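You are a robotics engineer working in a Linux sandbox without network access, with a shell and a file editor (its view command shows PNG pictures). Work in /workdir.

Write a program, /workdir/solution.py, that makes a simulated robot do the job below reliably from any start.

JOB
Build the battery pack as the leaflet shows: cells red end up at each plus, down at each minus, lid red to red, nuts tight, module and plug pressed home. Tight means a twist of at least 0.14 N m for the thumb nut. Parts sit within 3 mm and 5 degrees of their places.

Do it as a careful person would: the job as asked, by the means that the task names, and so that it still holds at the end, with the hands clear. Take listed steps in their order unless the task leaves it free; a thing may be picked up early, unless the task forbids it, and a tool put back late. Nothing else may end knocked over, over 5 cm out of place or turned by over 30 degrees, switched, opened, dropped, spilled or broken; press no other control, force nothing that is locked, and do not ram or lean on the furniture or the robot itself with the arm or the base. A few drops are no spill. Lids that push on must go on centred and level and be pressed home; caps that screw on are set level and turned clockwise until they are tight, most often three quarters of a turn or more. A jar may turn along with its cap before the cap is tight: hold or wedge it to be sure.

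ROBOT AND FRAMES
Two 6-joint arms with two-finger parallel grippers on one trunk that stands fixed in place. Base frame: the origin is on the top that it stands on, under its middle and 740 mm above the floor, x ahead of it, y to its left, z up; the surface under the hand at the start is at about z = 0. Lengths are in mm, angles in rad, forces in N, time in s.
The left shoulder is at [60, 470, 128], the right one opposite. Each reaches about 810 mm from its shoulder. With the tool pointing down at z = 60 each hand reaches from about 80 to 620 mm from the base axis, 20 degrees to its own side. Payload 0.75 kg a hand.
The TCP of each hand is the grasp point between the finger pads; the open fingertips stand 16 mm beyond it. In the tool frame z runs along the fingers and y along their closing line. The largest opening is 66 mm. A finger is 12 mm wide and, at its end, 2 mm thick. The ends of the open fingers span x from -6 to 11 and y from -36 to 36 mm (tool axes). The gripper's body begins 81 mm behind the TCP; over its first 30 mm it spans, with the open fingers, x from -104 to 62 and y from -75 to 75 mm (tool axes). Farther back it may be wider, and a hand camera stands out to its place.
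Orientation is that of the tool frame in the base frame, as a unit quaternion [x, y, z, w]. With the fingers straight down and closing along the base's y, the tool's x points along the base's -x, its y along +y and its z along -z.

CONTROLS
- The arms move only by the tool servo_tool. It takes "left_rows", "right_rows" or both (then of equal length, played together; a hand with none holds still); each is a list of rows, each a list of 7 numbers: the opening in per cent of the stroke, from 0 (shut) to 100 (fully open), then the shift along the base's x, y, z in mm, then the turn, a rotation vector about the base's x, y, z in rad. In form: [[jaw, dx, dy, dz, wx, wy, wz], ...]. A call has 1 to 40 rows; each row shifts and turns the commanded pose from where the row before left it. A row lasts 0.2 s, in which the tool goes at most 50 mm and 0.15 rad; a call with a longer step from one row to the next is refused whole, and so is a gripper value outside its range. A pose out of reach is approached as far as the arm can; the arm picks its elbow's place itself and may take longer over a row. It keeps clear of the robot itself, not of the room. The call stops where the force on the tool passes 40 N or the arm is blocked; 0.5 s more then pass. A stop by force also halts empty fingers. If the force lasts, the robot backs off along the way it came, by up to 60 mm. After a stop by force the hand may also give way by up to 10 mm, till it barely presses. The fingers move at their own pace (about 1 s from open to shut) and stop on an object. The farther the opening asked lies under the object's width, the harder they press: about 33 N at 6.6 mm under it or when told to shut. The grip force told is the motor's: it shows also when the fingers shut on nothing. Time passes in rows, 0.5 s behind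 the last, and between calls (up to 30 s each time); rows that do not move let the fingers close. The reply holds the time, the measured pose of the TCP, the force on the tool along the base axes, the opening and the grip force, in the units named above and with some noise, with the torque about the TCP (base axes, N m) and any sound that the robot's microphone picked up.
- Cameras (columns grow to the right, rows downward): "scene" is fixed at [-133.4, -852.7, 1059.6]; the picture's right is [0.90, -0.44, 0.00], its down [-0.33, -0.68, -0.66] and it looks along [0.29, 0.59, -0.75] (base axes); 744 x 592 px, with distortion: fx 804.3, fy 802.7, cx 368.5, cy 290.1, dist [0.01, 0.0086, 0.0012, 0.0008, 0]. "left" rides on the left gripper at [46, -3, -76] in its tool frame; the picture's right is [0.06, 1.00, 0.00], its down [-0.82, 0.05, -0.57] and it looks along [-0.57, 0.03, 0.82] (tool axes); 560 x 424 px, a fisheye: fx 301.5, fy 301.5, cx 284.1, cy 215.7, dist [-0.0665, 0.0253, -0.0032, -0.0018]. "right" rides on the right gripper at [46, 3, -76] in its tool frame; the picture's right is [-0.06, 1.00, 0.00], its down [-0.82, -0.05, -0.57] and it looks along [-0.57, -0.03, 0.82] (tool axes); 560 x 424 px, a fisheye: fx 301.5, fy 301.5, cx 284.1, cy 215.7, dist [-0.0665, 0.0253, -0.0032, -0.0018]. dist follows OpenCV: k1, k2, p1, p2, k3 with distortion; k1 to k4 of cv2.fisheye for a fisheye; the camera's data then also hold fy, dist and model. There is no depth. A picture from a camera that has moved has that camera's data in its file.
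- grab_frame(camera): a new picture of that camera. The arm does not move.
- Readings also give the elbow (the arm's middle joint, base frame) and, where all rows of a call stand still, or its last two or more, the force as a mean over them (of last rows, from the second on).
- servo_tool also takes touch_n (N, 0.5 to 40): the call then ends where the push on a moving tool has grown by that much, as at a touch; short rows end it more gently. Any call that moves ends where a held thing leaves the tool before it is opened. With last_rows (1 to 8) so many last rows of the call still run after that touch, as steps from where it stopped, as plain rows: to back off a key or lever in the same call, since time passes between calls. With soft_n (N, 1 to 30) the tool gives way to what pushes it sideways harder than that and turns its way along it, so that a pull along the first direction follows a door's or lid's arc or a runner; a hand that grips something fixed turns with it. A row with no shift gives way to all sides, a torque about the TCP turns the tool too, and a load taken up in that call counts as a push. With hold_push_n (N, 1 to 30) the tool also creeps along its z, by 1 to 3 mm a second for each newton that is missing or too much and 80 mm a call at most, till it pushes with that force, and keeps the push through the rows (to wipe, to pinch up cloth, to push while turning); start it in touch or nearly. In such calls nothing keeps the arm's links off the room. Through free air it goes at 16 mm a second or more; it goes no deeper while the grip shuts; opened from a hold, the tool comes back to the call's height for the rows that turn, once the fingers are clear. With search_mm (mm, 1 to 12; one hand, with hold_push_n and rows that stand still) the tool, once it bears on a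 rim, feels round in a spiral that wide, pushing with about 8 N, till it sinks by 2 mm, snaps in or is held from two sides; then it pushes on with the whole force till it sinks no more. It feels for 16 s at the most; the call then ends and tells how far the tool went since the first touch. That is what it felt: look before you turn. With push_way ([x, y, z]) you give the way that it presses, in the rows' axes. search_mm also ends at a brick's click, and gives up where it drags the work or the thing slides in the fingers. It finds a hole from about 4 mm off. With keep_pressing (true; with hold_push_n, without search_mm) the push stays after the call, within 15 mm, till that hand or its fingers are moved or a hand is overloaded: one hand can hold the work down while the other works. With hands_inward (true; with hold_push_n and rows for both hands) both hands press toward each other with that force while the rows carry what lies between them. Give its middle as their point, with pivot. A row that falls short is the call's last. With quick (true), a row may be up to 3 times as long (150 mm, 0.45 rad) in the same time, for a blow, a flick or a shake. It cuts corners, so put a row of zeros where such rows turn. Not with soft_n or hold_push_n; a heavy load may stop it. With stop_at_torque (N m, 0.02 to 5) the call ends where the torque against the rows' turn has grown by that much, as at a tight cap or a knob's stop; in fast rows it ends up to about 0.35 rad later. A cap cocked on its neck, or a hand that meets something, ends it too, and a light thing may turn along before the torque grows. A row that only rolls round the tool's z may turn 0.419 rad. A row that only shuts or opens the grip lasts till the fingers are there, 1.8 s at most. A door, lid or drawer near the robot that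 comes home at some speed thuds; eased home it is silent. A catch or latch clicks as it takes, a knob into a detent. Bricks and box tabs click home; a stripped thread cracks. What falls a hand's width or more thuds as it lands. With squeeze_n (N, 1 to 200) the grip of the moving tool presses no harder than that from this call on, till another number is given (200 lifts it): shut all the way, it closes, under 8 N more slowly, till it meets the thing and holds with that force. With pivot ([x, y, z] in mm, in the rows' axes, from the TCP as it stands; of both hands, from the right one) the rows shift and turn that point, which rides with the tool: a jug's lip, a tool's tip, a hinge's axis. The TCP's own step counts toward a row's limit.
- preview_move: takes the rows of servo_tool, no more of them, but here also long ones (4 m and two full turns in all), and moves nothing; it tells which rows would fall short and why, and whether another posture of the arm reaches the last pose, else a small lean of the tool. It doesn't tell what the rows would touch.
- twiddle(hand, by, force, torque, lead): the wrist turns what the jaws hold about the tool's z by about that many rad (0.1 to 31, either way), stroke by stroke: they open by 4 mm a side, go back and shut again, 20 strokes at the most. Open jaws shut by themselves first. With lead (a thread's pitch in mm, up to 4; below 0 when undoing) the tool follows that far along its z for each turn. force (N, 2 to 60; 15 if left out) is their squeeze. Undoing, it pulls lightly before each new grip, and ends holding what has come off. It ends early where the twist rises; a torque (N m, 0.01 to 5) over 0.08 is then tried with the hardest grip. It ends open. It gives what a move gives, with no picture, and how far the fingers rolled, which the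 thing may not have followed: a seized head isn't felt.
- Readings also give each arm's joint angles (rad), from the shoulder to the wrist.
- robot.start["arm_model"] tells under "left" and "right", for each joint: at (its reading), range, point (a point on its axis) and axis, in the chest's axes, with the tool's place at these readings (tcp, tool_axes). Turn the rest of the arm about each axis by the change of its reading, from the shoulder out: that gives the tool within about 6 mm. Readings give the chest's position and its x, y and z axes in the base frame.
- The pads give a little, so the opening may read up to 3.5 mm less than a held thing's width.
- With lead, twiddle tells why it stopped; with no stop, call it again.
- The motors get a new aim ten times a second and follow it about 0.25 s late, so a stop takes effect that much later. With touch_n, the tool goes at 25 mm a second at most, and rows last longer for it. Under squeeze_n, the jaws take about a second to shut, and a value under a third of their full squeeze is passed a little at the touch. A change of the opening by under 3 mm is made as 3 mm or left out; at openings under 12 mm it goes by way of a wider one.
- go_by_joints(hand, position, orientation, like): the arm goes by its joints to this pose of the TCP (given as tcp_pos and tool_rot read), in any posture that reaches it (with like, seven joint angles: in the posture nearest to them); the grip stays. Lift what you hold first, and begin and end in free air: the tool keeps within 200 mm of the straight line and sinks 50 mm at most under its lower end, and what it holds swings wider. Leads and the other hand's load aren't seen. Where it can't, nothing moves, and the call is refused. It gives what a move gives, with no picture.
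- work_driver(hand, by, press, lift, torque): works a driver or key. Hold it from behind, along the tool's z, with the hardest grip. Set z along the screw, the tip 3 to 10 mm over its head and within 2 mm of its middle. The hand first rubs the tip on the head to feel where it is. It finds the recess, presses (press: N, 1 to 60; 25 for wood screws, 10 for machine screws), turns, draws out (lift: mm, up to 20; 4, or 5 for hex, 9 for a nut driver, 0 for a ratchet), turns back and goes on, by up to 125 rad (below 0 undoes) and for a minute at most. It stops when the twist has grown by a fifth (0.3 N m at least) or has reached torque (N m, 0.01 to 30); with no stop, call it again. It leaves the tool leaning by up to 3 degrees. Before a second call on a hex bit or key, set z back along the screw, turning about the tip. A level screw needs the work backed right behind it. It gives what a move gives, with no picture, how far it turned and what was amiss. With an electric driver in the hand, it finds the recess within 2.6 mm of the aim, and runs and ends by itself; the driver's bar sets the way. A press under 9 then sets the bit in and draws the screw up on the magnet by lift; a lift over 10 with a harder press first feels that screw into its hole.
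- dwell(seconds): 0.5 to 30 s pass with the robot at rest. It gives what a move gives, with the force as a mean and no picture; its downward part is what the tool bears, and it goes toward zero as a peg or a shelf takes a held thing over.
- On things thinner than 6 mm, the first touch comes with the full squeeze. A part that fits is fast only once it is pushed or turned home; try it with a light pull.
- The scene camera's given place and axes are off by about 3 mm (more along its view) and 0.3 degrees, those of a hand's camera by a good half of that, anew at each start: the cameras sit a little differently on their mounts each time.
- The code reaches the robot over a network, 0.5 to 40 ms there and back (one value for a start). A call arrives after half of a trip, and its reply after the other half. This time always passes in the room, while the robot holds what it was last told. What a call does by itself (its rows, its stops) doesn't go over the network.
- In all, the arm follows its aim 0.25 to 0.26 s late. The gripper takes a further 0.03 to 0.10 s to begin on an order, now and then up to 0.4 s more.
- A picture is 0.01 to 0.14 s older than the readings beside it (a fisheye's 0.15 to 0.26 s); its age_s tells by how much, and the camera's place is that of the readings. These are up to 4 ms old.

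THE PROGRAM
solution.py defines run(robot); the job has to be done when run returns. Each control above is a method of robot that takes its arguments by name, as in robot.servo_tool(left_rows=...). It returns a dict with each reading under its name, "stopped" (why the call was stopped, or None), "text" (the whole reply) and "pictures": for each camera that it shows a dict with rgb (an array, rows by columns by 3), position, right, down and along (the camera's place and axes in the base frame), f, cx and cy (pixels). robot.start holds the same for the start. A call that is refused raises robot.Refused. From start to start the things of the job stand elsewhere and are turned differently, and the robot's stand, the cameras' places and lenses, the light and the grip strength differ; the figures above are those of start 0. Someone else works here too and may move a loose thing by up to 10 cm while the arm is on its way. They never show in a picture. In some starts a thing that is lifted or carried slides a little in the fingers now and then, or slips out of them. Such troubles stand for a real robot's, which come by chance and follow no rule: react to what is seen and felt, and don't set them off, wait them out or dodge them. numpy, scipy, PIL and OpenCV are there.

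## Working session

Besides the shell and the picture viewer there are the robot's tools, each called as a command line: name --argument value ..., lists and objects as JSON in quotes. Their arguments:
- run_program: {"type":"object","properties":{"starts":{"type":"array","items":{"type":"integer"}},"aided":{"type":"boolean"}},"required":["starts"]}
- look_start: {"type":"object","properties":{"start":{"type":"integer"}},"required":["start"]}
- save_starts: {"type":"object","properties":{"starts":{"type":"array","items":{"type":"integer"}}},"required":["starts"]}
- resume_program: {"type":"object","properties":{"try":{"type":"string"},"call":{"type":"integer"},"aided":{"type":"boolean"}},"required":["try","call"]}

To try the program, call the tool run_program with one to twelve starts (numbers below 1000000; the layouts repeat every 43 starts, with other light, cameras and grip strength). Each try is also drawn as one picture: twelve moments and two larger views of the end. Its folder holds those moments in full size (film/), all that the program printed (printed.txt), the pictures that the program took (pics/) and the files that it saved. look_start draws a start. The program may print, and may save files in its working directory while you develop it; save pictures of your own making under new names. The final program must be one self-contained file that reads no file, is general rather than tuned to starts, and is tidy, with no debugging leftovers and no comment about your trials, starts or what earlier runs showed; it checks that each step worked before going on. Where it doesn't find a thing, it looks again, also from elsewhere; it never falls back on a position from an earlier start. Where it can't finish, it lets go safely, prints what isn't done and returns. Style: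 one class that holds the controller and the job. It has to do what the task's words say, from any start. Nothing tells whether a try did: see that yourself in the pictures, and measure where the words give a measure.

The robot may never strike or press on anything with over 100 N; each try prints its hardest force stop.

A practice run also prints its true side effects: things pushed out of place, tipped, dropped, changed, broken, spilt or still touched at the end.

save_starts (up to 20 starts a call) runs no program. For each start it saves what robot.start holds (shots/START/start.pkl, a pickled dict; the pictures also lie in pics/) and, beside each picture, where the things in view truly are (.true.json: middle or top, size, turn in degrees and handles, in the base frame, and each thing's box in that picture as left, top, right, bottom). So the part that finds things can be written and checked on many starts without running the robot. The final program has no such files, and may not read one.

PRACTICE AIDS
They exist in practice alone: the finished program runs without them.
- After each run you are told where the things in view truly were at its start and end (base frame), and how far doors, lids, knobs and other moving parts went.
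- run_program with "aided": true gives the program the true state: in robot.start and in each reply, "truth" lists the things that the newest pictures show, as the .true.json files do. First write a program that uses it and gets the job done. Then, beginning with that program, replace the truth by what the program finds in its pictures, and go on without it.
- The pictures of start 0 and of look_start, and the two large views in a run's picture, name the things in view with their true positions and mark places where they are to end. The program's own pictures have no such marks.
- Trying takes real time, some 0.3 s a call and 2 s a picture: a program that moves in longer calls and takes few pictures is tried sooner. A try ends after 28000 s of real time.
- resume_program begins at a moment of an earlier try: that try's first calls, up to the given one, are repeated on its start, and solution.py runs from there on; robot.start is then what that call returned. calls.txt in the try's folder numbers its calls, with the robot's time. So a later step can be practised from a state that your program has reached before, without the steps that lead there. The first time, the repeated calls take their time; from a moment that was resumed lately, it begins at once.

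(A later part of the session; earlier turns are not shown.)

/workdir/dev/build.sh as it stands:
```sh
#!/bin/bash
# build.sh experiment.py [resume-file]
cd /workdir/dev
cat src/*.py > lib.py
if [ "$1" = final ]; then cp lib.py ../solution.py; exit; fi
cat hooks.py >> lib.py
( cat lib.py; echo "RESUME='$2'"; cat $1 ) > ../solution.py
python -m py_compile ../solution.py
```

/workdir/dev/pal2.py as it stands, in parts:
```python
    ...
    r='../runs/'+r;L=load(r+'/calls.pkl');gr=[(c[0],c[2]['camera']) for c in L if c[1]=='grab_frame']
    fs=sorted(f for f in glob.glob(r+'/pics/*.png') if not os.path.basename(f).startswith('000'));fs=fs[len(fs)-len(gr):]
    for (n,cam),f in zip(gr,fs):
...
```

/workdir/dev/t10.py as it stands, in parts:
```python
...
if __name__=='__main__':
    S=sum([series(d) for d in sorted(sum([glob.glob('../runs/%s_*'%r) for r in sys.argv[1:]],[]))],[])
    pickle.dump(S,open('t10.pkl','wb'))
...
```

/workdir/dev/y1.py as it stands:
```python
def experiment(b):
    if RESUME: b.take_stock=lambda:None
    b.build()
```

run_program --starts '[130,131,132,133,134,135,136,137,138,139,140,141]'

```text
start 130: the program ran to its end; ended at 1301 s after 666 calls; force stops 0; side effects: none; picture: runs/054_start130/film.png
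truly, at the start (base frame, mm): cell cradle middle [200.0, -100.0, 45.0], turned -177.0 degrees; teal cell middle [258.0, 29.0, 38.0], turned -125.0 degrees; teal cell middle [248.0, 83.0, 38.0], turned -75.0 degrees; teal cell middle [204.0, 21.0, 38.0], turned -25.0 degrees; teal cell middle [226.0, 52.0, 38.0], turned 25.0 degrees; teal cell middle [204.0, 166.0, 9.0], turned 87.0 degrees; teal cell middle [236.0, -2.0, 38.0], turned 125.0 degrees; yellow cell spacer middle [85.0, -253.0, 6.0], turned -137.0 degrees; contact lid middle [265.0, -348.0, 10.0], turned -114.0 degrees; thumb nut middle [368.0, -69.0, 8.0], turned 21.0 degrees; thumb nut middle [381.0, -160.0, 8.0], turned 61.0 degrees; blue protection module middle [94.0, 305.0, 9.0], turned -17.0 degrees; orange link plug middle [357.0, -276.0, 6.0], turned 13.0 degrees; cell stand middle [242.0, 40.0, 10.0], turned -125.0 degrees; battery pack leaflet middle [549.0, -175.0, 133.0], turned -95.0 degrees
truly, at the end (base frame, mm): cell cradle middle [200.0, -106.0, 45.0], turned -176.0 degrees; teal cell middle [255.0, -102.0, 42.0], turned -131.0 degrees; teal cell middle [146.0, -110.0, 42.0], turned -141.0 degrees; teal cell middle [211.0, -105.0, 42.0], turned 149.0 degrees; teal cell middle [190.0, -107.0, 42.0], turned -26.0 degrees; teal cell middle [168.0, -108.0, 42.0], turned -168.0 degrees; teal cell middle [233.0, -103.0, 42.0], turned 59.0 degrees; yellow cell spacer middle [201.0, -105.0, 69.0], turned -176.0 degrees; contact lid middle [201.0, -105.0, 84.0], turned -176.0 degrees; thumb nut middle [122.0, -112.0, 93.0], turned 30.0 degrees; thumb nut middle [279.0, -100.0, 93.0], turned 37.0 degrees; blue protection module middle [222.0, -103.0, 95.0], turned -175.0 degrees; orange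 link plug middle [165.0, -108.0, 102.0], turned -176.0 degrees; battery pack leaflet middle [549.0, -175.0, 133.0], turned -95.0 degrees

start 131: the program ran to its end; ended at 1405 s after 704 calls; force stops 0; side effects: none; picture: runs/054_start131/film.png
truly, at the start (base frame, mm): 
truly, at the end (base frame, mm): cell cradle middle [364.0, 105.0, 45.0], turned 86.0 degrees; teal cell middle [367.0, 137.0, 42.0], turned 131.0 degrees; teal cell middle [363.0, 72.0, 42.0], turned -43.0 degrees; teal cell middle [361.0, 50.0, 42.0], turned 51.0 degrees; teal cell middle [369.0, 160.0, 42.0], turned 71.0 degrees; teal cell middle [364.0, 93.0, 42.0], turned -28.0 degrees; teal cell middle [366.0, 116.0, 42.0], turned 142.0 degrees; yellow cell spacer middle [365.0, 104.0, 69.0], turned -94.0 degrees; contact lid middle [365.0, 105.0, 84.0], turned 87.0 degrees; thumb nut middle [370.0, 184.0, 93.0], turned -171.0 degrees; thumb nut middle [359.0, 26.0, 93.0], turned 5.0 degrees; blue protection module middle [364.0, 83.0, 95.0], turned 87.0 degrees; orange link plug middle [366.0, 141.0, 102.0], turned -93.0 degrees; cell stand middle [228.0, 143.0, 10.0], turned -57.0 degrees

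start 132: the program ran to its end; ended at 1403 s after 680 calls; force stops 0; side effects: none; picture: runs/054_start132/film.png
truly, at the start (base frame, mm): cell cradle middle [184.0, -7.0, 45.0], turned -169.0 degrees; teal cell middle [97.0, 120.0, 38.0], turned -130.0 degrees; teal cell middle [90.0, 175.0, 38.0], turned -80.0 degrees; teal cell middle [41.0, 116.0, 38.0], turned -30.0 degrees; teal cell middle [66.0, 146.0, 38.0], turned 20.0 degrees; teal cell middle [196.0, 341.0, 9.0], turned -158.0 degrees; teal cell middle [72.0, 91.0, 38.0], turned 120.0 degrees; yellow cell spacer middle [28.0, -227.0, 6.0], turned 96.0 degrees; contact lid middle [191.0, -201.0, 10.0], turned -95.0 degrees; thumb nut middle [261.0, -185.0, 8.0], turned 4.0 degrees; thumb nut middle [289.0, -118.0, 8.0], turned -99.0 degrees; blue protection module middle [267.0, 276.0, 9.0], turned -169.0 degrees; orange link plug middle [240.0, -114.0, 6.0], turned -4.0 degrees; battery pack leaflet middle [480.0, 143.0, 133.0], turned -100.0 degrees; cell stand middle [81.0, 133.0, 10.0], turned -130.0 degrees
truly, at the end (base frame, mm): cell cradle middle [183.0, -7.0, 45.0], turned -166.0 degrees; teal cell middle [236.0, 7.0, 42.0], turned -120.0 degrees; teal cell middle [129.0, -20.0, 42.0], turned -161.0 degrees; teal cell middle [193.0, -5.0, 42.0], turned -6.0 degrees; teal cell middle [172.0, -9.0, 42.0], turned 163.0 degrees; teal cell middle [150.0, -15.0, 42.0], turned 0.0 degrees; teal cell middle [215.0, 1.0, 42.0], turned -140.0 degrees; yellow cell spacer middle [183.0, -7.0, 69.0], turned 14.0 degrees; contact lid middle [183.0, -7.0, 84.0], turned -166.0 degrees; thumb nut middle [259.0, 12.0, 93.0], turned -18.0 degrees; thumb nut middle [106.0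, -26.0, 93.0], turned -53.0 degrees; blue protection module middle [204.0, -1.0, 95.0], turned -166.0 degrees; orange link plug middle [147.0, -16.0, 102.0], turned -167.0 degrees; battery pack leaflet middle [480.0, 143.0, 133.0], turned -100.0 degrees

start 133: the program ran to its end; ended at 1261 s after 617 calls; force stops 0; side effects: none; picture: runs/054_start133/film.png
truly, at the start (base frame, mm): cell cradle middle [246.0, 34.0, 45.0], turned -90.0 degrees; teal cell middle [184.0, 251.0, 38.0], turned -65.0 degrees; teal cell middle [131.0, 268.0, 38.0], turned -15.0 degrees; teal cell middle [164.0, 200.0, 38.0], turned 35.0 degrees; teal cell middle [148.0, 234.0, 38.0], turned 85.0 degrees; teal cell middle [289.0, 329.0, 9.0], turned 11.0 degrees; teal cell middle [200.0, 217.0, 38.0], turned -175.0 degrees; yellow cell spacer middle [119.0, -115.0, 6.0], turned -44.0 degrees; contact lid middle [282.0, -250.0, 10.0], turned -81.0 degrees; thumb nut middle [324.0, -80.0, 8.0], turned 117.0 degrees; thumb nut middle [340.0, -219.0, 8.0], turned -103.0 degrees; blue protection module middle [287.0, 454.0, 9.0], turned 109.0 degrees; orange link plug middle [464.0, -217.0, 6.0], turned -162.0 degrees; battery pack leaflet middle [550.0, 44.0, 133.0], turned -94.0 degrees; cell stand middle [166.0, 243.0, 10.0], turned -65.0 degrees
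truly, at the end (base frame, mm): cell cradle middle [248.0, 33.0, 45.0], turned -91.0 degrees; teal cell middle [248.0, 44.0, 42.0], turned 149.0 degrees; teal cell middle [248.0, 66.0, 42.0], turned -41.0 degrees; teal cell middle [248.0, 89.0, 42.0], turned 55.0 degrees; teal cell middle [246.0, -22.0, 42.0], turned 59.0 degrees; teal cell middle [247.0, 1.0, 42.0], turned -99.0 degrees; teal cell middle [247.0, 22.0, 42.0], turned 144.0 degrees; yellow cell spacer middle [248.0, 34.0, 69.0], turned 89.0 degrees; contact lid middle [248.0, 33.0, 84.0], turned -91.0 degrees; thumb nut middle [247.0, -46.0, 93.0], turned 145.0 degrees; thumb nut middle [249.0, 112.0, 93.0], turned -108.0 degrees; blue protection module middle [248.0, 55.0, 95.0], turned -91.0 degrees; orange link plug middle [247.0, -3.0, 102.0], turned 88.0 degrees; cell stand middle [167.0, 243.0, 10.0], turned -64.0 degrees

start 134: the program ran to its end; ended at 1452 s after 730 calls; force stops 0; side effects: none; picture: runs/054_start134/film.png
truly, at the start (base frame, mm): cell cradle middle [229.0, -11.0, 45.0], turned 39.0 degrees; teal cell middle [177.0, 232.0, 38.0], turned -105.0 degrees; teal cell middle [149.0, 279.0, 38.0], turned -55.0 degrees; teal cell middle [246.0, 163.0, 9.0], turned 73.0 degrees; teal cell middle [139.0, 242.0, 38.0], turned 45.0 degrees; teal cell middle [187.0, 268.0, 38.0], turned 95.0 degrees; teal cell middle [167.0, 195.0, 38.0], turned 145.0 degrees; yellow cell spacer middle [27.0, -161.0, 6.0], turned -92.0 degrees; contact lid middle [293.0, -288.0, 10.0], turned -50.0 degrees; thumb nut middle [399.0, -74.0, 8.0], turned -21.0 degrees; thumb nut middle [408.0, -133.0, 8.0], turned -155.0 degrees; blue protection module middle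 [326.0, 205.0, 9.0], turned -46.0 degrees; orange link plug middle [426.0, -282.0, 6.0], turned 143.0 degrees; battery pack leaflet middle [552.0, 9.0, 133.0], turned -86.0 degrees; cell stand middle [158.0, 237.0, 10.0], turned -105.0 degrees
truly, at the end (base frame, mm): cell cradle middle [224.0, -3.0, 45.0], turned 32.0 degrees; teal cell middle [214.0, -8.0, 42.0], turned -118.0 degrees; teal cell middle [271.0, 27.0, 42.0], turned 38.0 degrees; teal cell middle [252.0, 15.0, 42.0], turned 21.0 degrees; teal cell middle [233.0, 3.0, 42.0], turned 2.0 degrees; teal cell middle [177.0, -32.0, 42.0], turned -83.0 degrees; teal cell middle [196.0, -20.0, 42.0], turned 57.0 degrees; yellow cell spacer middle [224.0, -3.0, 69.0], turned -148.0 degrees; contact lid middle [224.0, -3.0, 84.0], turned 32.0 degrees; thumb nut middle [157.0, -45.0, 93.0], turned -46.0 degrees; thumb nut middle [290.0, 39.0, 93.0], turned -47.0 degrees; blue protection module middle [205.0, -15.0, 95.0], turned 33.0 degrees; orange link plug middle [254.0, 16.0, 102.0], turned -147.0 degrees; cell stand middle [158.0, 237.0, 10.0], turned -106.0 degrees

start 135: the program ran to its end; ended at 1230 s after 623 calls; force stops 0; side effects: none; picture: runs/054_start135/film.png
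truly, at the start (base frame, mm): cell cradle middle [175.0, -32.0, 45.0], turned 36.0 degrees; teal cell middle [183.0, 227.0, 38.0], turned -61.0 degrees; teal cell middle [130.0, 241.0, 38.0], turned -11.0 degrees; teal cell middle [166.0, 175.0, 38.0], turned 39.0 degrees; teal cell middle [148.0, 208.0, 38.0], turned 89.0 degrees; teal cell middle [314.0, 200.0, 9.0], turned -22.0 degrees; teal cell middle [201.0, 194.0, 38.0], turned -171.0 degrees; yellow cell spacer middle [75.0, -234.0, 6.0], turned -88.0 degrees; contact lid middle [274.0, -249.0, 10.0], turned -103.0 degrees; thumb nut middle [322.0, -89.0, 8.0], turned 83.0 degrees; thumb nut middle [351.0, -261.0, 8.0], turned 27.0 degrees; blue protection module middle [314.0, 397.0, 9.0], turned -98.0 degrees; orange link plug middle [462.0, -280.0, 6.0], turned 48.0 degrees; battery pack leaflet middle [507.0, 24.0, 133.0], turned -94.0 degrees; cell stand middle [166.0, 218.0, 10.0], turned -61.0 degrees
truly, at the end (base frame, mm): cell cradle middle [178.0, -38.0, 45.0], turned 33.0 degrees; teal cell middle [169.0, -44.0, 42.0], turned 77.0 degrees; teal cell middle [151.0, -55.0, 42.0], turned -98.0 degrees; teal cell middle [132.0, -68.0, 42.0], turned 177.0 degrees; teal cell middle [225.0, -8.0, 42.0], turned 17.0 degrees; teal cell middle [206.0, -20.0, 42.0], turned 31.0 degrees; teal cell middle [188.0, -32.0, 42.0], turned 87.0 degrees; yellow cell spacer middle [179.0, -38.0, 69.0], turned -148.0 degrees; contact lid middle [178.0, -38.0, 84.0], turned 33.0 degrees; thumb nut middle [112.0, -80.0, 93.0], turned 54.0 degrees; thumb nut middle [245.0, 5.0, 93.0], turned 51.0 degrees; blue protection module middle [160.0, -50.0, 95.0], turned 33.0 degrees; orange link plug middle [208.0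, -18.0, 102.0], turned -145.0 degrees; cell stand middle [165.0, 218.0, 10.0], turned -62.0 degrees

start 136: the program ran to its end; ended at 1238 s after 626 calls; force stops 0; side effects: none; picture: runs/054_start136/film.png
truly, at the start (base frame, mm): cell cradle middle [241.0, 64.0, 45.0], turned 63.0 degrees; teal cell middle [331.0, 300.0, 9.0], turned 168.0 degrees; teal cell middle [221.0, 322.0, 38.0], turned -44.0 degrees; teal cell middle [216.0, 246.0, 38.0], turned 6.0 degrees; teal cell middle [219.0, 284.0, 38.0], turned 56.0 degrees; teal cell middle [261.0, 319.0, 38.0], turned 106.0 degrees; teal cell middle [256.0, 243.0, 38.0], turned 156.0 degrees; yellow cell spacer middle [120.0, -54.0, 6.0], turned 92.0 degrees; contact lid middle [223.0, -165.0, 10.0], turned -108.0 degrees; thumb nut middle [344.0, -61.0, 8.0], turned -90.0 degrees; thumb nut middle [419.0, -108.0, 8.0], turned -54.0 degrees; blue protection module middle [287.0, 465.0, 9.0], turned -44.0 degrees; orange link plug middle [427.0, -158.0, 6.0], turned -31.0 degrees; battery pack leaflet middle [495.0, 144.0, 133.0], turned -86.0 degrees; cell stand middle [239.0, 283.0, 10.0], turned -94.0 degrees
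truly, at the end (base frame, mm): cell cradle middle [240.0, 63.0, 45.0], turned 64.0 degrees; yellow cell spacer middle [240.0, 63.0, 69.0], turned 64.0 degrees; contact lid middle [240.0, 64.0, 84.0], turned 65.0 degrees; thumb nut middle [206.0, -8.0, 93.0], turned -117.0 degrees; thumb nut middle [274.0, 134.0, 93.0], turned -102.0 degrees; blue protection module middle [231.0, 44.0, 96.0], turned 65.0 degrees; orange link plug middle [256.0, 97.0, 102.0], turned -115.0 degrees; cell stand middle [238.0, 283.0, 10.0], turned -94.0 degrees; battery pack leaflet middle [495.0, 144.0, 133.0], turned -86.0 degrees

start 137: the program ran to its end; ended at 1390 s after 678 calls; force stops 0; side effects: none; picture: runs/054_start137/film.png
truly, at the start (base frame, mm): 
truly, at the end (base frame, mm): cell cradle middle [271.0, -2.0, 45.0], turned -108.0 degrees; teal cell middle [287.0, 50.0, 42.0], turned 117.0 degrees; teal cell middle [254.0, -55.0, 42.0], turned 77.0 degrees; teal cell middle [260.0, -33.0, 42.0], turned -7.0 degrees; teal cell middle [267.0, -12.0, 42.0], turned 43.0 degrees; teal cell middle [274.0, 9.0, 42.0], turned -142.0 degrees; teal cell middle [280.0, 29.0, 42.0], turned 97.0 degrees; yellow cell spacer middle [271.0, -2.0, 69.0], turned -108.0 degrees; contact lid middle [270.0, -2.0, 84.0], turned -108.0 degrees; thumb nut middle [246.0, -77.0, 93.0], turned -107.0 degrees; thumb nut middle [295.0, 73.0, 93.0], turned 147.0 degrees; blue protection module middle [277.0, 19.0, 95.0], turned -108.0 degrees; orange link plug middle [259.0, -36.0, 102.0], turned 72.0 degrees; cell stand middle [317.0, 188.0, 10.0], turned -88.0 degrees
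Setback: the spacer is not where it was

start 138: the program ran to its end; ended at 1346 s after 665 calls; force stops 0; side effects: none; picture: runs/054_start138/film.png
truly, at the start (base frame, mm): 
truly, at the end (base frame, mm): cell cradle middle [229.0, 24.0, 45.0], turned -57.0 degrees; teal cell middle [199.0, 69.0, 42.0], turned 168.0 degrees; teal cell middle [258.0, -23.0, 42.0], turned -45.0 degrees; teal cell middle [247.0, -5.0, 42.0], turned 33.0 degrees; teal cell middle [235.0, 14.0, 42.0], turned 92.0 degrees; teal cell middle [223.0, 32.0, 42.0], turned -11.0 degrees; teal cell middle [211.0, 51.0, 42.0], turned 163.0 degrees; yellow cell spacer middle [228.0, 23.0, 69.0], turned 123.0 degrees; contact lid middle [228.0, 23.0, 84.0], turned -57.0 degrees; thumb nut middle [186.0, 90.0, 93.0], turned 25.0 degrees; thumb nut middle [272.0, -43.0, 93.0], turned 135.0 degrees; blue protection module middle [216.0, 42.0, 95.0], turned -57.0 degrees; orange link plug middle [248.0, -8.0, 102.0], turned 123.0 degrees; cell stand middle [265.0, 204.0, 10.0], turned -88.0 degrees

start 139: the program ran to its end; ended at 1333 s after 691 calls; force stops 0; side effects: none; picture: runs/054_start139/film.png
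truly, at the start (base frame, mm): cell cradle middle [442.0, 349.0, 45.0], turned -53.0 degrees; teal cell middle [163.0, 184.0, 38.0], turned -91.0 degrees; teal cell middle [124.0, 223.0, 38.0], turned -41.0 degrees; teal cell middle [122.0, 147.0, 38.0], turned 9.0 degrees; teal cell middle [123.0, 185.0, 38.0], turned 59.0 degrees; teal cell middle [164.0, 222.0, 38.0], turned 109.0 degrees; teal cell middle [162.0, 146.0, 38.0], turned 159.0 degrees; yellow cell spacer middle [232.0, -4.0, 6.0], turned -128.0 degrees; contact lid middle [220.0, -249.0, 10.0], turned -113.0 degrees; thumb nut middle [324.0, -118.0, 8.0], turned 17.0 degrees; thumb nut middle [326.0, -221.0, 8.0], turned 154.0 degrees; blue protection module middle [305.0, 366.0, 9.0], turned 19.0 degrees; orange link plug middle [364.0, -309.0, 6.0], turned 126.0 degrees; battery pack leaflet middle [528.0, -28.0, 133.0], turned -95.0 degrees; cell stand middle [143.0, 185.0, 10.0], turned -91.0 degrees
truly, at the end (base frame, mm): cell cradle middle [439.0, 348.0, 45.0], turned -55.0 degrees; teal cell middle [459.0, 321.0, 42.0], turned -175.0 degrees; teal cell middle [472.0, 303.0, 42.0], turned -20.0 degrees; teal cell middle [408.0, 393.0, 42.0], turned 91.0 degrees; teal cell middle [446.0, 339.0, 42.0], turned 96.0 degrees; teal cell middle [433.0, 357.0, 42.0], turned 24.0 degrees; teal cell middle [420.0, 375.0, 42.0], turned -180.0 degrees; yellow cell spacer middle [439.0, 348.0, 69.0], turned -55.0 degrees; contact lid middle [439.0, 348.0, 84.0], turned -54.0 degrees; thumb nut middle [394.0, 413.0, 93.0], turned 32.0 degrees; thumb nut middle [485.0, 284.0, 93.0], turned -179.0 degrees; blue protection module middle [426.0, 366.0, 95.0], turned -54.0 degrees; orange link plug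 middle [460.0, 319.0, 102.0], turned 125.0 degrees; cell stand middle [143.0, 185.0, 10.0], turned -91.0 degrees

start 140: the program ran to its end; ended at 1386 s after 691 calls; force stops 0; side effects: none; picture: runs/054_start140/film.png
truly, at the start (base frame, mm): cell cradle middle [167.0, -29.0, 45.0], turned -176.0 degrees; teal cell middle [129.0, 120.0, 38.0], turned -60.0 degrees; teal cell middle [76.0, 133.0, 38.0], turned -10.0 degrees; teal cell middle [114.0, 67.0, 38.0], turned 40.0 degrees; teal cell middle [95.0, 100.0, 38.0], turned 90.0 degrees; teal cell middle [228.0, 221.0, 9.0], turned -13.0 degrees; teal cell middle [148.0, 88.0, 38.0], turned -170.0 degrees; yellow cell spacer middle [-10.0, -160.0, 6.0], turned -57.0 degrees; contact lid middle [223.0, -232.0, 10.0], turned -84.0 degrees; thumb nut middle [321.0, -162.0, 8.0], turned -64.0 degrees; thumb nut middle [312.0, -261.0, 8.0], turned -144.0 degrees; blue protection module middle [126.0, 335.0, 9.0], turned 3.0 degrees; orange link plug middle [391.0, -307.0, 6.0], turned 60.0 degrees; battery pack leaflet middle [437.0, 81.0, 133.0], turned -90.0 degrees; cell stand middle [112.0, 110.0, 10.0], turned -60.0 degrees
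truly, at the end (base frame, mm): cell cradle middle [168.0, -24.0, 45.0], turned -176.0 degrees; teal cell middle [179.0, -23.0, 42.0], turned 33.0 degrees; teal cell middle [201.0, -21.0, 42.0], turned 55.0 degrees; teal cell middle [223.0, -20.0, 42.0], turned 149.0 degrees; teal cell middle [114.0, -28.0, 42.0], turned -176.0 degrees; teal cell middle [135.0, -27.0, 42.0], turned -36.0 degrees; teal cell middle [157.0, -25.0, 42.0], turned -121.0 degrees; yellow cell spacer middle [169.0, -24.0, 69.0], turned -176.0 degrees; contact lid middle [168.0, -23.0, 84.0], turned -176.0 degrees; thumb nut middle [89.0, -30.0, 93.0], turned 135.0 degrees; thumb nut middle [247.0, -19.0, 93.0], turned -147.0 degrees; blue protection module middle [190.0, -22.0, 95.0], turned -176.0 degrees; orange link plug middle [132.0, -26.0, 102.0], turned -175.0 degrees; battery pack leaflet middle [437.0, 81.0, 133.0], turned -90.0 degrees
Setback: the nut is not where it was

start 141: the program ran to its end; ended at 1273 s after 619 calls; force stops 0; side effects: none; picture: runs/054_start141/film.png
truly, at the start (base frame, mm): 
truly, at the end (base frame, mm): cell cradle middle [179.0, 49.0, 45.0], turned -179.0 degrees; teal cell middle [234.0, 50.0, 42.0], turned -134.0 degrees; teal cell middle [124.0, 48.0, 42.0], turned 157.0 degrees; teal cell middle [190.0, 50.0, 42.0], turned -134.0 degrees; teal cell middle [168.0, 49.0, 42.0], turned 151.0 degrees; teal cell middle [146.0, 48.0, 42.0], turned 76.0 degrees; teal cell middle [212.0, 50.0, 42.0], turned 176.0 degrees; yellow cell spacer middle [179.0, 50.0, 69.0], turned -179.0 degrees; contact lid middle [179.0, 50.0, 84.0], turned -178.0 degrees; thumb nut middle [100.0, 47.0, 93.0], turned -64.0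 degrees; thumb nut middle [258.0, 51.0, 93.0], turned 142.0 degrees; blue protection module middle [201.0, 50.0, 95.0], turned -179.0 degrees; orange link plug middle [143.0, 49.0, 102.0], turned -179.0 degrees; cell stand middle [327.0, 195.0, 10.0], turned -119.0 degrees
```

```bash
cd /workdir/runs/054_start136; ls; ls film; ls pics | wc -l; ls pics | head -12; head -30 calls.txt | cut -c1-220; cat ../054_start*/printed.txt
```

```text
calls.txt
film
film.png
pics
printed.txt
solution.py
00_0s.png
01_40s.png
02_81s.png
03_140s.png
04_205s.png
05_283s.png
06_400s.png
07_558s.png
08_733s.png
09_913s.png
10_1073s.png
11_1238s.png
272
000_left.json
000_left.png
000_right.json
000_right.png
000_scene.json
000_scene.png
007_scene.json
007_scene.png
010_left.json
010_left.png
014_right.json
014_right.png
1 0.8 s go_by_joints
2 5.1 s servo_tool
3 5.8 s go_by_joints
4 14.2 s servo_tool
5 14.2 s grab_frame
6 24.1 s servo_tool
7 24.1 s grab_frame
8 29.2 s servo_tool
9 34.0 s servo_tool
10 34.0 s grab_frame
11 40.5 s servo_tool
12 46.0 s servo_tool
13 46.0 s grab_frame
14 48.9 s servo_tool
15 53.9 s servo_tool
16 53.9 s grab_frame
17 56.8 s servo_tool
18 56.8 s grab_frame
19 58.9 s servo_tool
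20 60.6 s servo_tool
21 61.9 s servo_tool
22 63.2 s servo_tool
23 67.1 s servo_tool
24 67.1 s grab_frame
25 75.5 s servo_tool
26 75.5 s grab_frame
27 77.3 s servo_tool
28 78.6 s servo_tool
29 81.3 s servo_tool
30 81.3 s grab_frame
Setback: the spacer is not where it was
Setback: the nut is not where it was
```

View /workdir/runs/054_start136/film.png

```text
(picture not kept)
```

```bash
cd /workdir/dev; cat ../runs/054_start136/pics/030_left.json 2>/dev/null | head -c 900; echo; ls ../runs/054_start136/pics | grep png | tr '\n' ' '; cat > pol.py <<'E'
# pol.py RUN : per try, the hand picture with the most spacer and cell tops in it
import glob,sys,cv2,numpy as np,os
tiles=[]
for d in sorted(glob.glob('../runs/%s_*'%sys.argv[1])):
    fs=[f for f in sorted(glob.glob(d+'/pics/*.png'),key=lambda f:int(os.path.basename(f).split('_')[0])) if 'scene' not in f]
    rows=[]
    for f in fs:
        h=cv2.cvtColor(cv2.imread(f),cv2.COLOR_BGR2HSV).astype(int)
        y=(abs(h[...,0]-23)<7)&(h[...,1]>150)&(h[...,2]>100)
        t=(abs(h[...,0]-88)<8)&(h[...,1]>110)&(h[...,2]>50)
        g=(abs(h[...,0]-68)<12)&(h[...,1]>110)&(h[...,2]>25)
        rows.append((y.sum(),t.sum(),g.sum()))
    rows=np.array(rows);big=rows[:,0]>2500
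    i=big.argmax()
    while not big[i:i+4].all(): i+=1
    j=i
    while big[j+1] and j<i+int(sys.argv[2]): j+=1
    im=cv2.imread(fs[j]);cv2.putText(im,d[-3:]+' '+os.path.basename(fs[j]),(5,20),0,.7,(0,255,255),2);tiles.append(im)
while len(tiles)%3: tiles.append(0*tiles[0])
cv2.imwrite('m1.png',np.vstack([np.hstack(tiles[i:i+3]) for i in range(0,len(tiles),3)]))
E
python pol.py 054 6
```

```text
000_left.png 000_right.png 000_scene.png 007_scene.png 010_left.png 014_right.png 019_left.png 023_left.png 025_left.png 033_left.png 036_left.png 041_left.png 046_left.png 051_left.png 055_left.png 057_left.png 063_left.png 066_left.png 069_left.png 078_left.png 082_left.png 086_left.png 089_left.png 092_left.png 097_left.png 101_left.png 104_left.png 109_left.png 114_left.png 118_left.png 120_left.png 126_left.png 128_left.png 132_left.png 137_left.png 142_left.png 145_left.png 147_left.png 153_left.png 155_left.png 159_left.png 165_left.png 170_left.png 173_left.png 175_left.png 181_left.png 183_left.png 187_left.png 191_left.png 195_left.png 199_left.png 202_left.png 204_left.png 209_left.png 212_left.png 214_left.png 222_left.png 227_left.png 233_right.png 235_right.png 240_right.png 244_right.png 246_right.png 252_right.png 256_right.png 260_right.png 262_right.png 265_right.png 267_right.png 272_right.png 275_right.png 277_right.png 282_right.png 286_right.png 291_right.png 294_right.png 301_right.png 309_right.png 317_right.png 324_right.png 332_right.png 340_right.png 347_right.png 380_right.png 391_right.png 394_right.png 396_right.png 402_right.png 404_right.png 406_right.png 411_right.png 417_left.png 419_left.png 424_left.png 426_left.png 428_left.png 436_left.png 440_left.png 445_left.png 448_left.png 455_left.png 463_left.png 470_left.png 477_left.png 485_left.png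 492_left.png 499_left.png 533_left.png 543_left.png 555_left.png 564_left.png 575_left.png 586_left.png 589_left.png 592_left.png 594_left.png 599_left.png 603_left.png 605_left.png 610_left.png 618_left.png 622_right.png 626_right.png 629_right.png 634_right.png 637_right.png 639_right.png 644_right.png 648_left.png 650_left.png 659_left.png 661_left.png 663_left.png 669_left.png 677_left.png 680_left.png 
```

View /workdir/dev/m1.png

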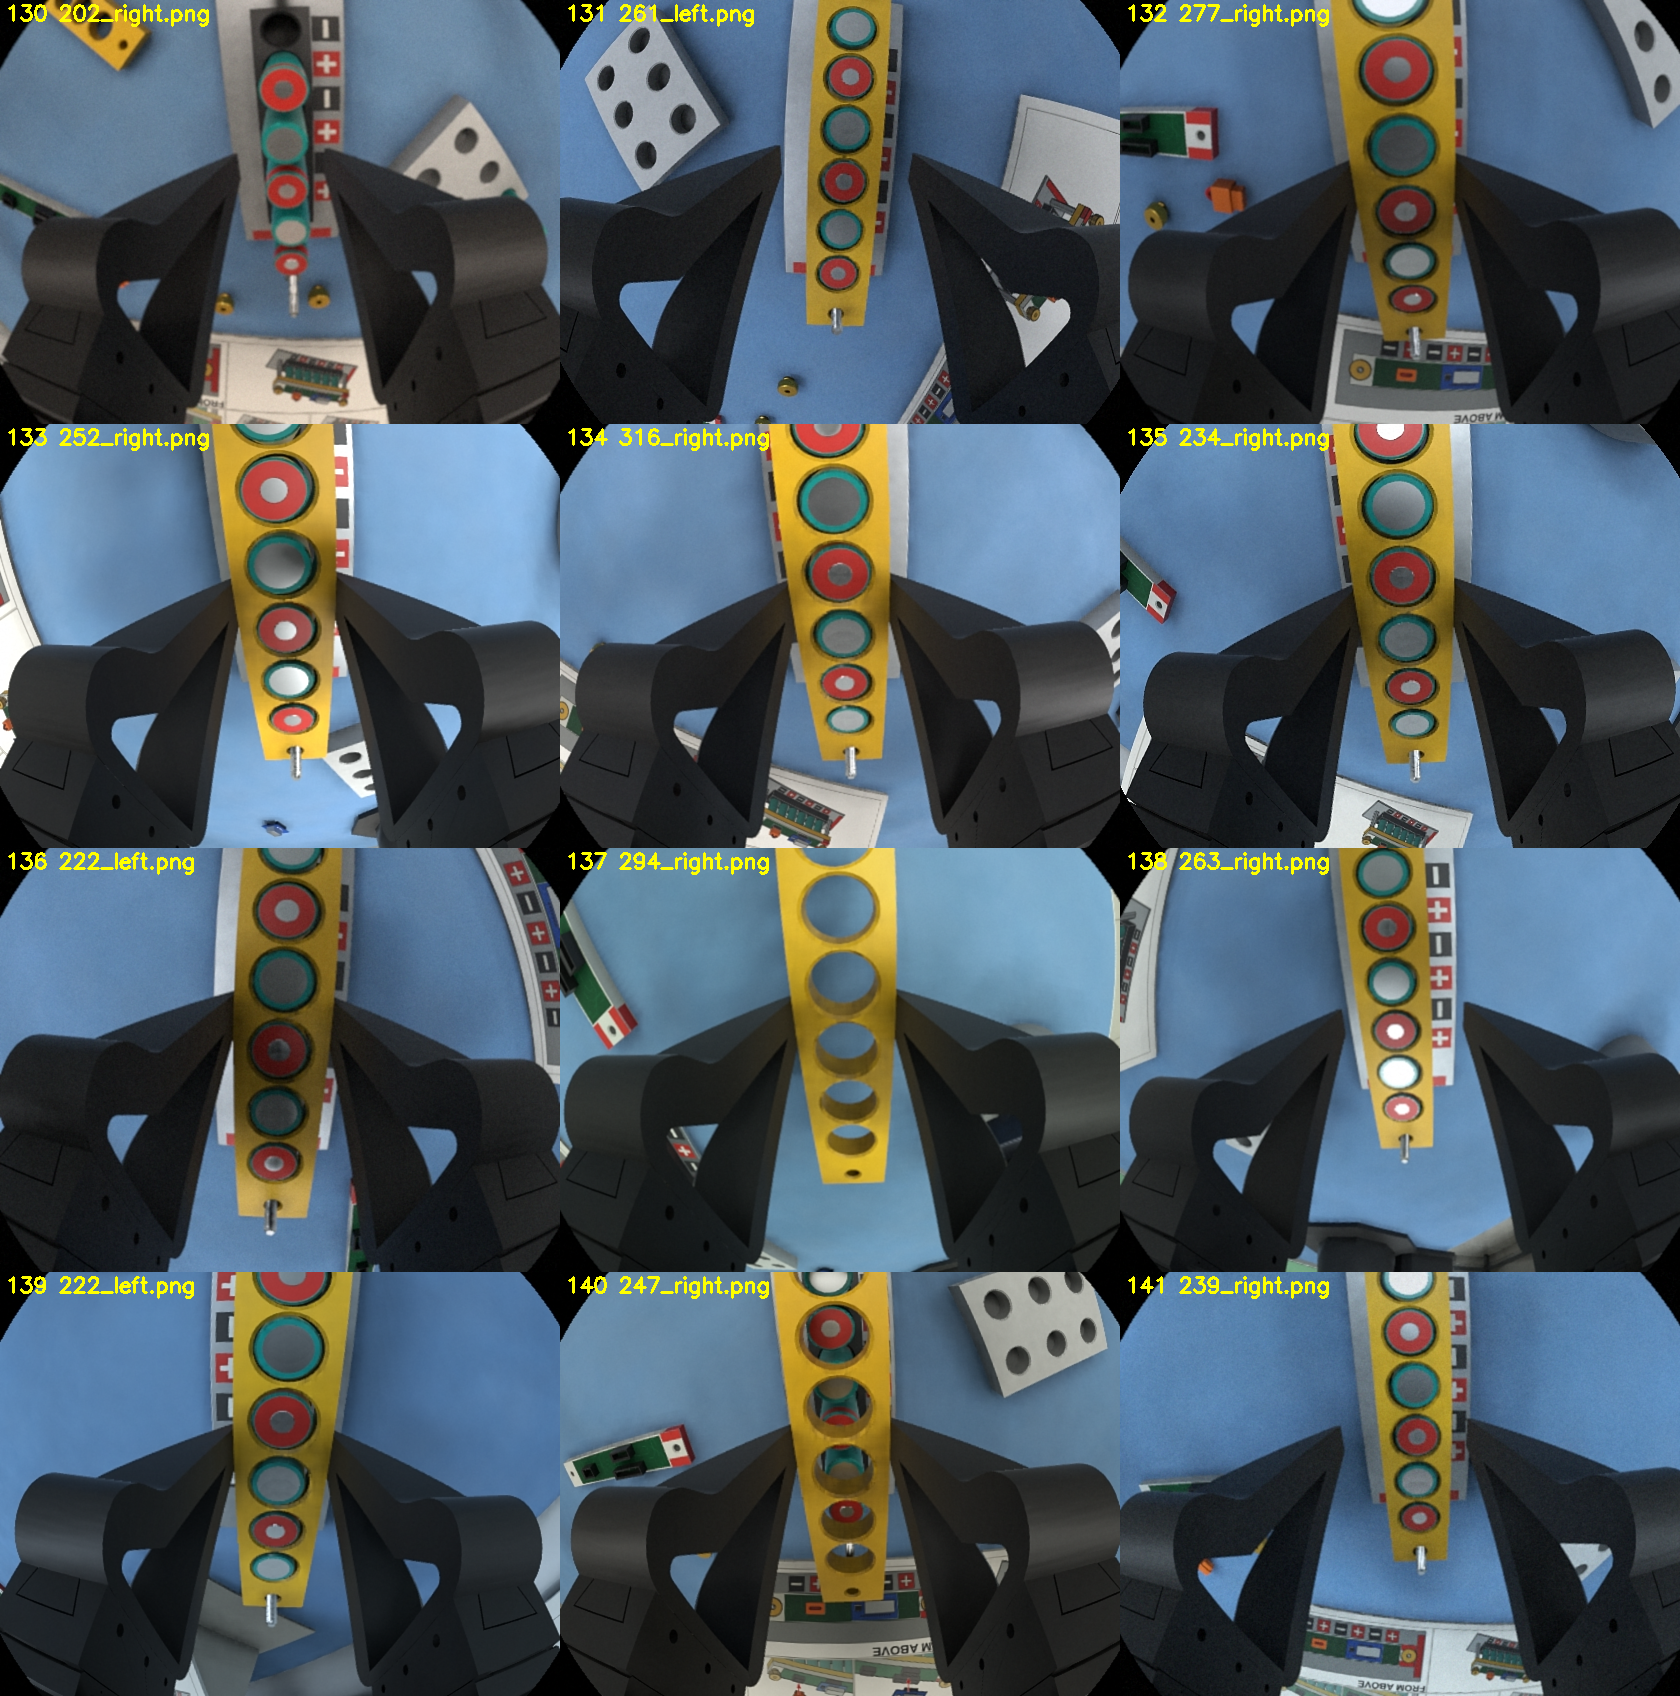

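```bash
cd /workdir/dev; python - <<'E'
import glob,cv2,numpy as np,os
rows=[]
for s,lo in ((130,236),(137,300),(140,250)):
    fs=[f for f in sorted(glob.glob('../runs/054_start%d/pics/*.png'%s)) if int(os.path.basename(f)[:3])>=lo and 'scene' not in f][:8]
    t=[]
    for f in fs:
        im=cv2.imread(f)[:360,170:400].copy();cv2.putText(im,'%d %s'%(s,os.path.basename(f)[:5]),(5,20),0,.6,(0,255,255),2);t.append(im)
    rows.append(np.hstack(t))
cv2.imwrite('m1.png',np.vstack(rows))
E
```

```text
(no output)
```

View /workdir/dev/m1.png

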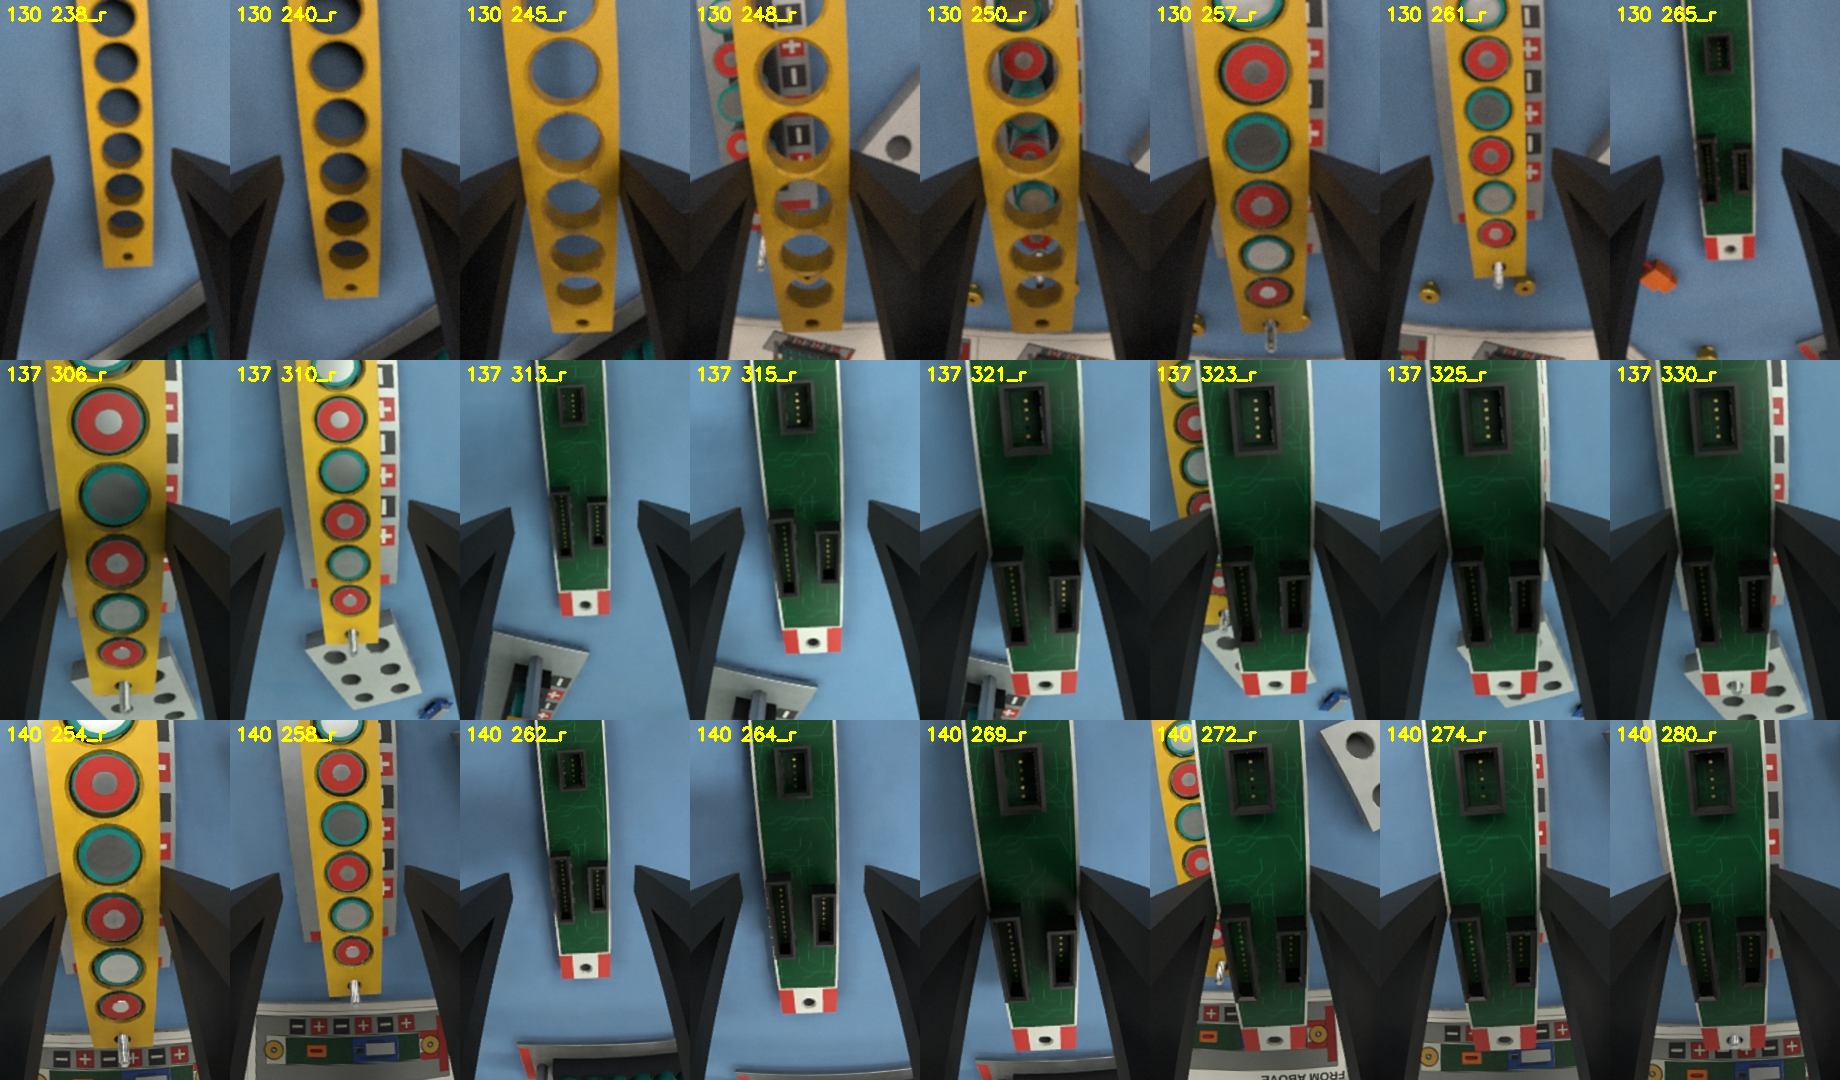

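```bash
cd /workdir/dev; ./build.sh y1.py
```

```text
(no output)
```

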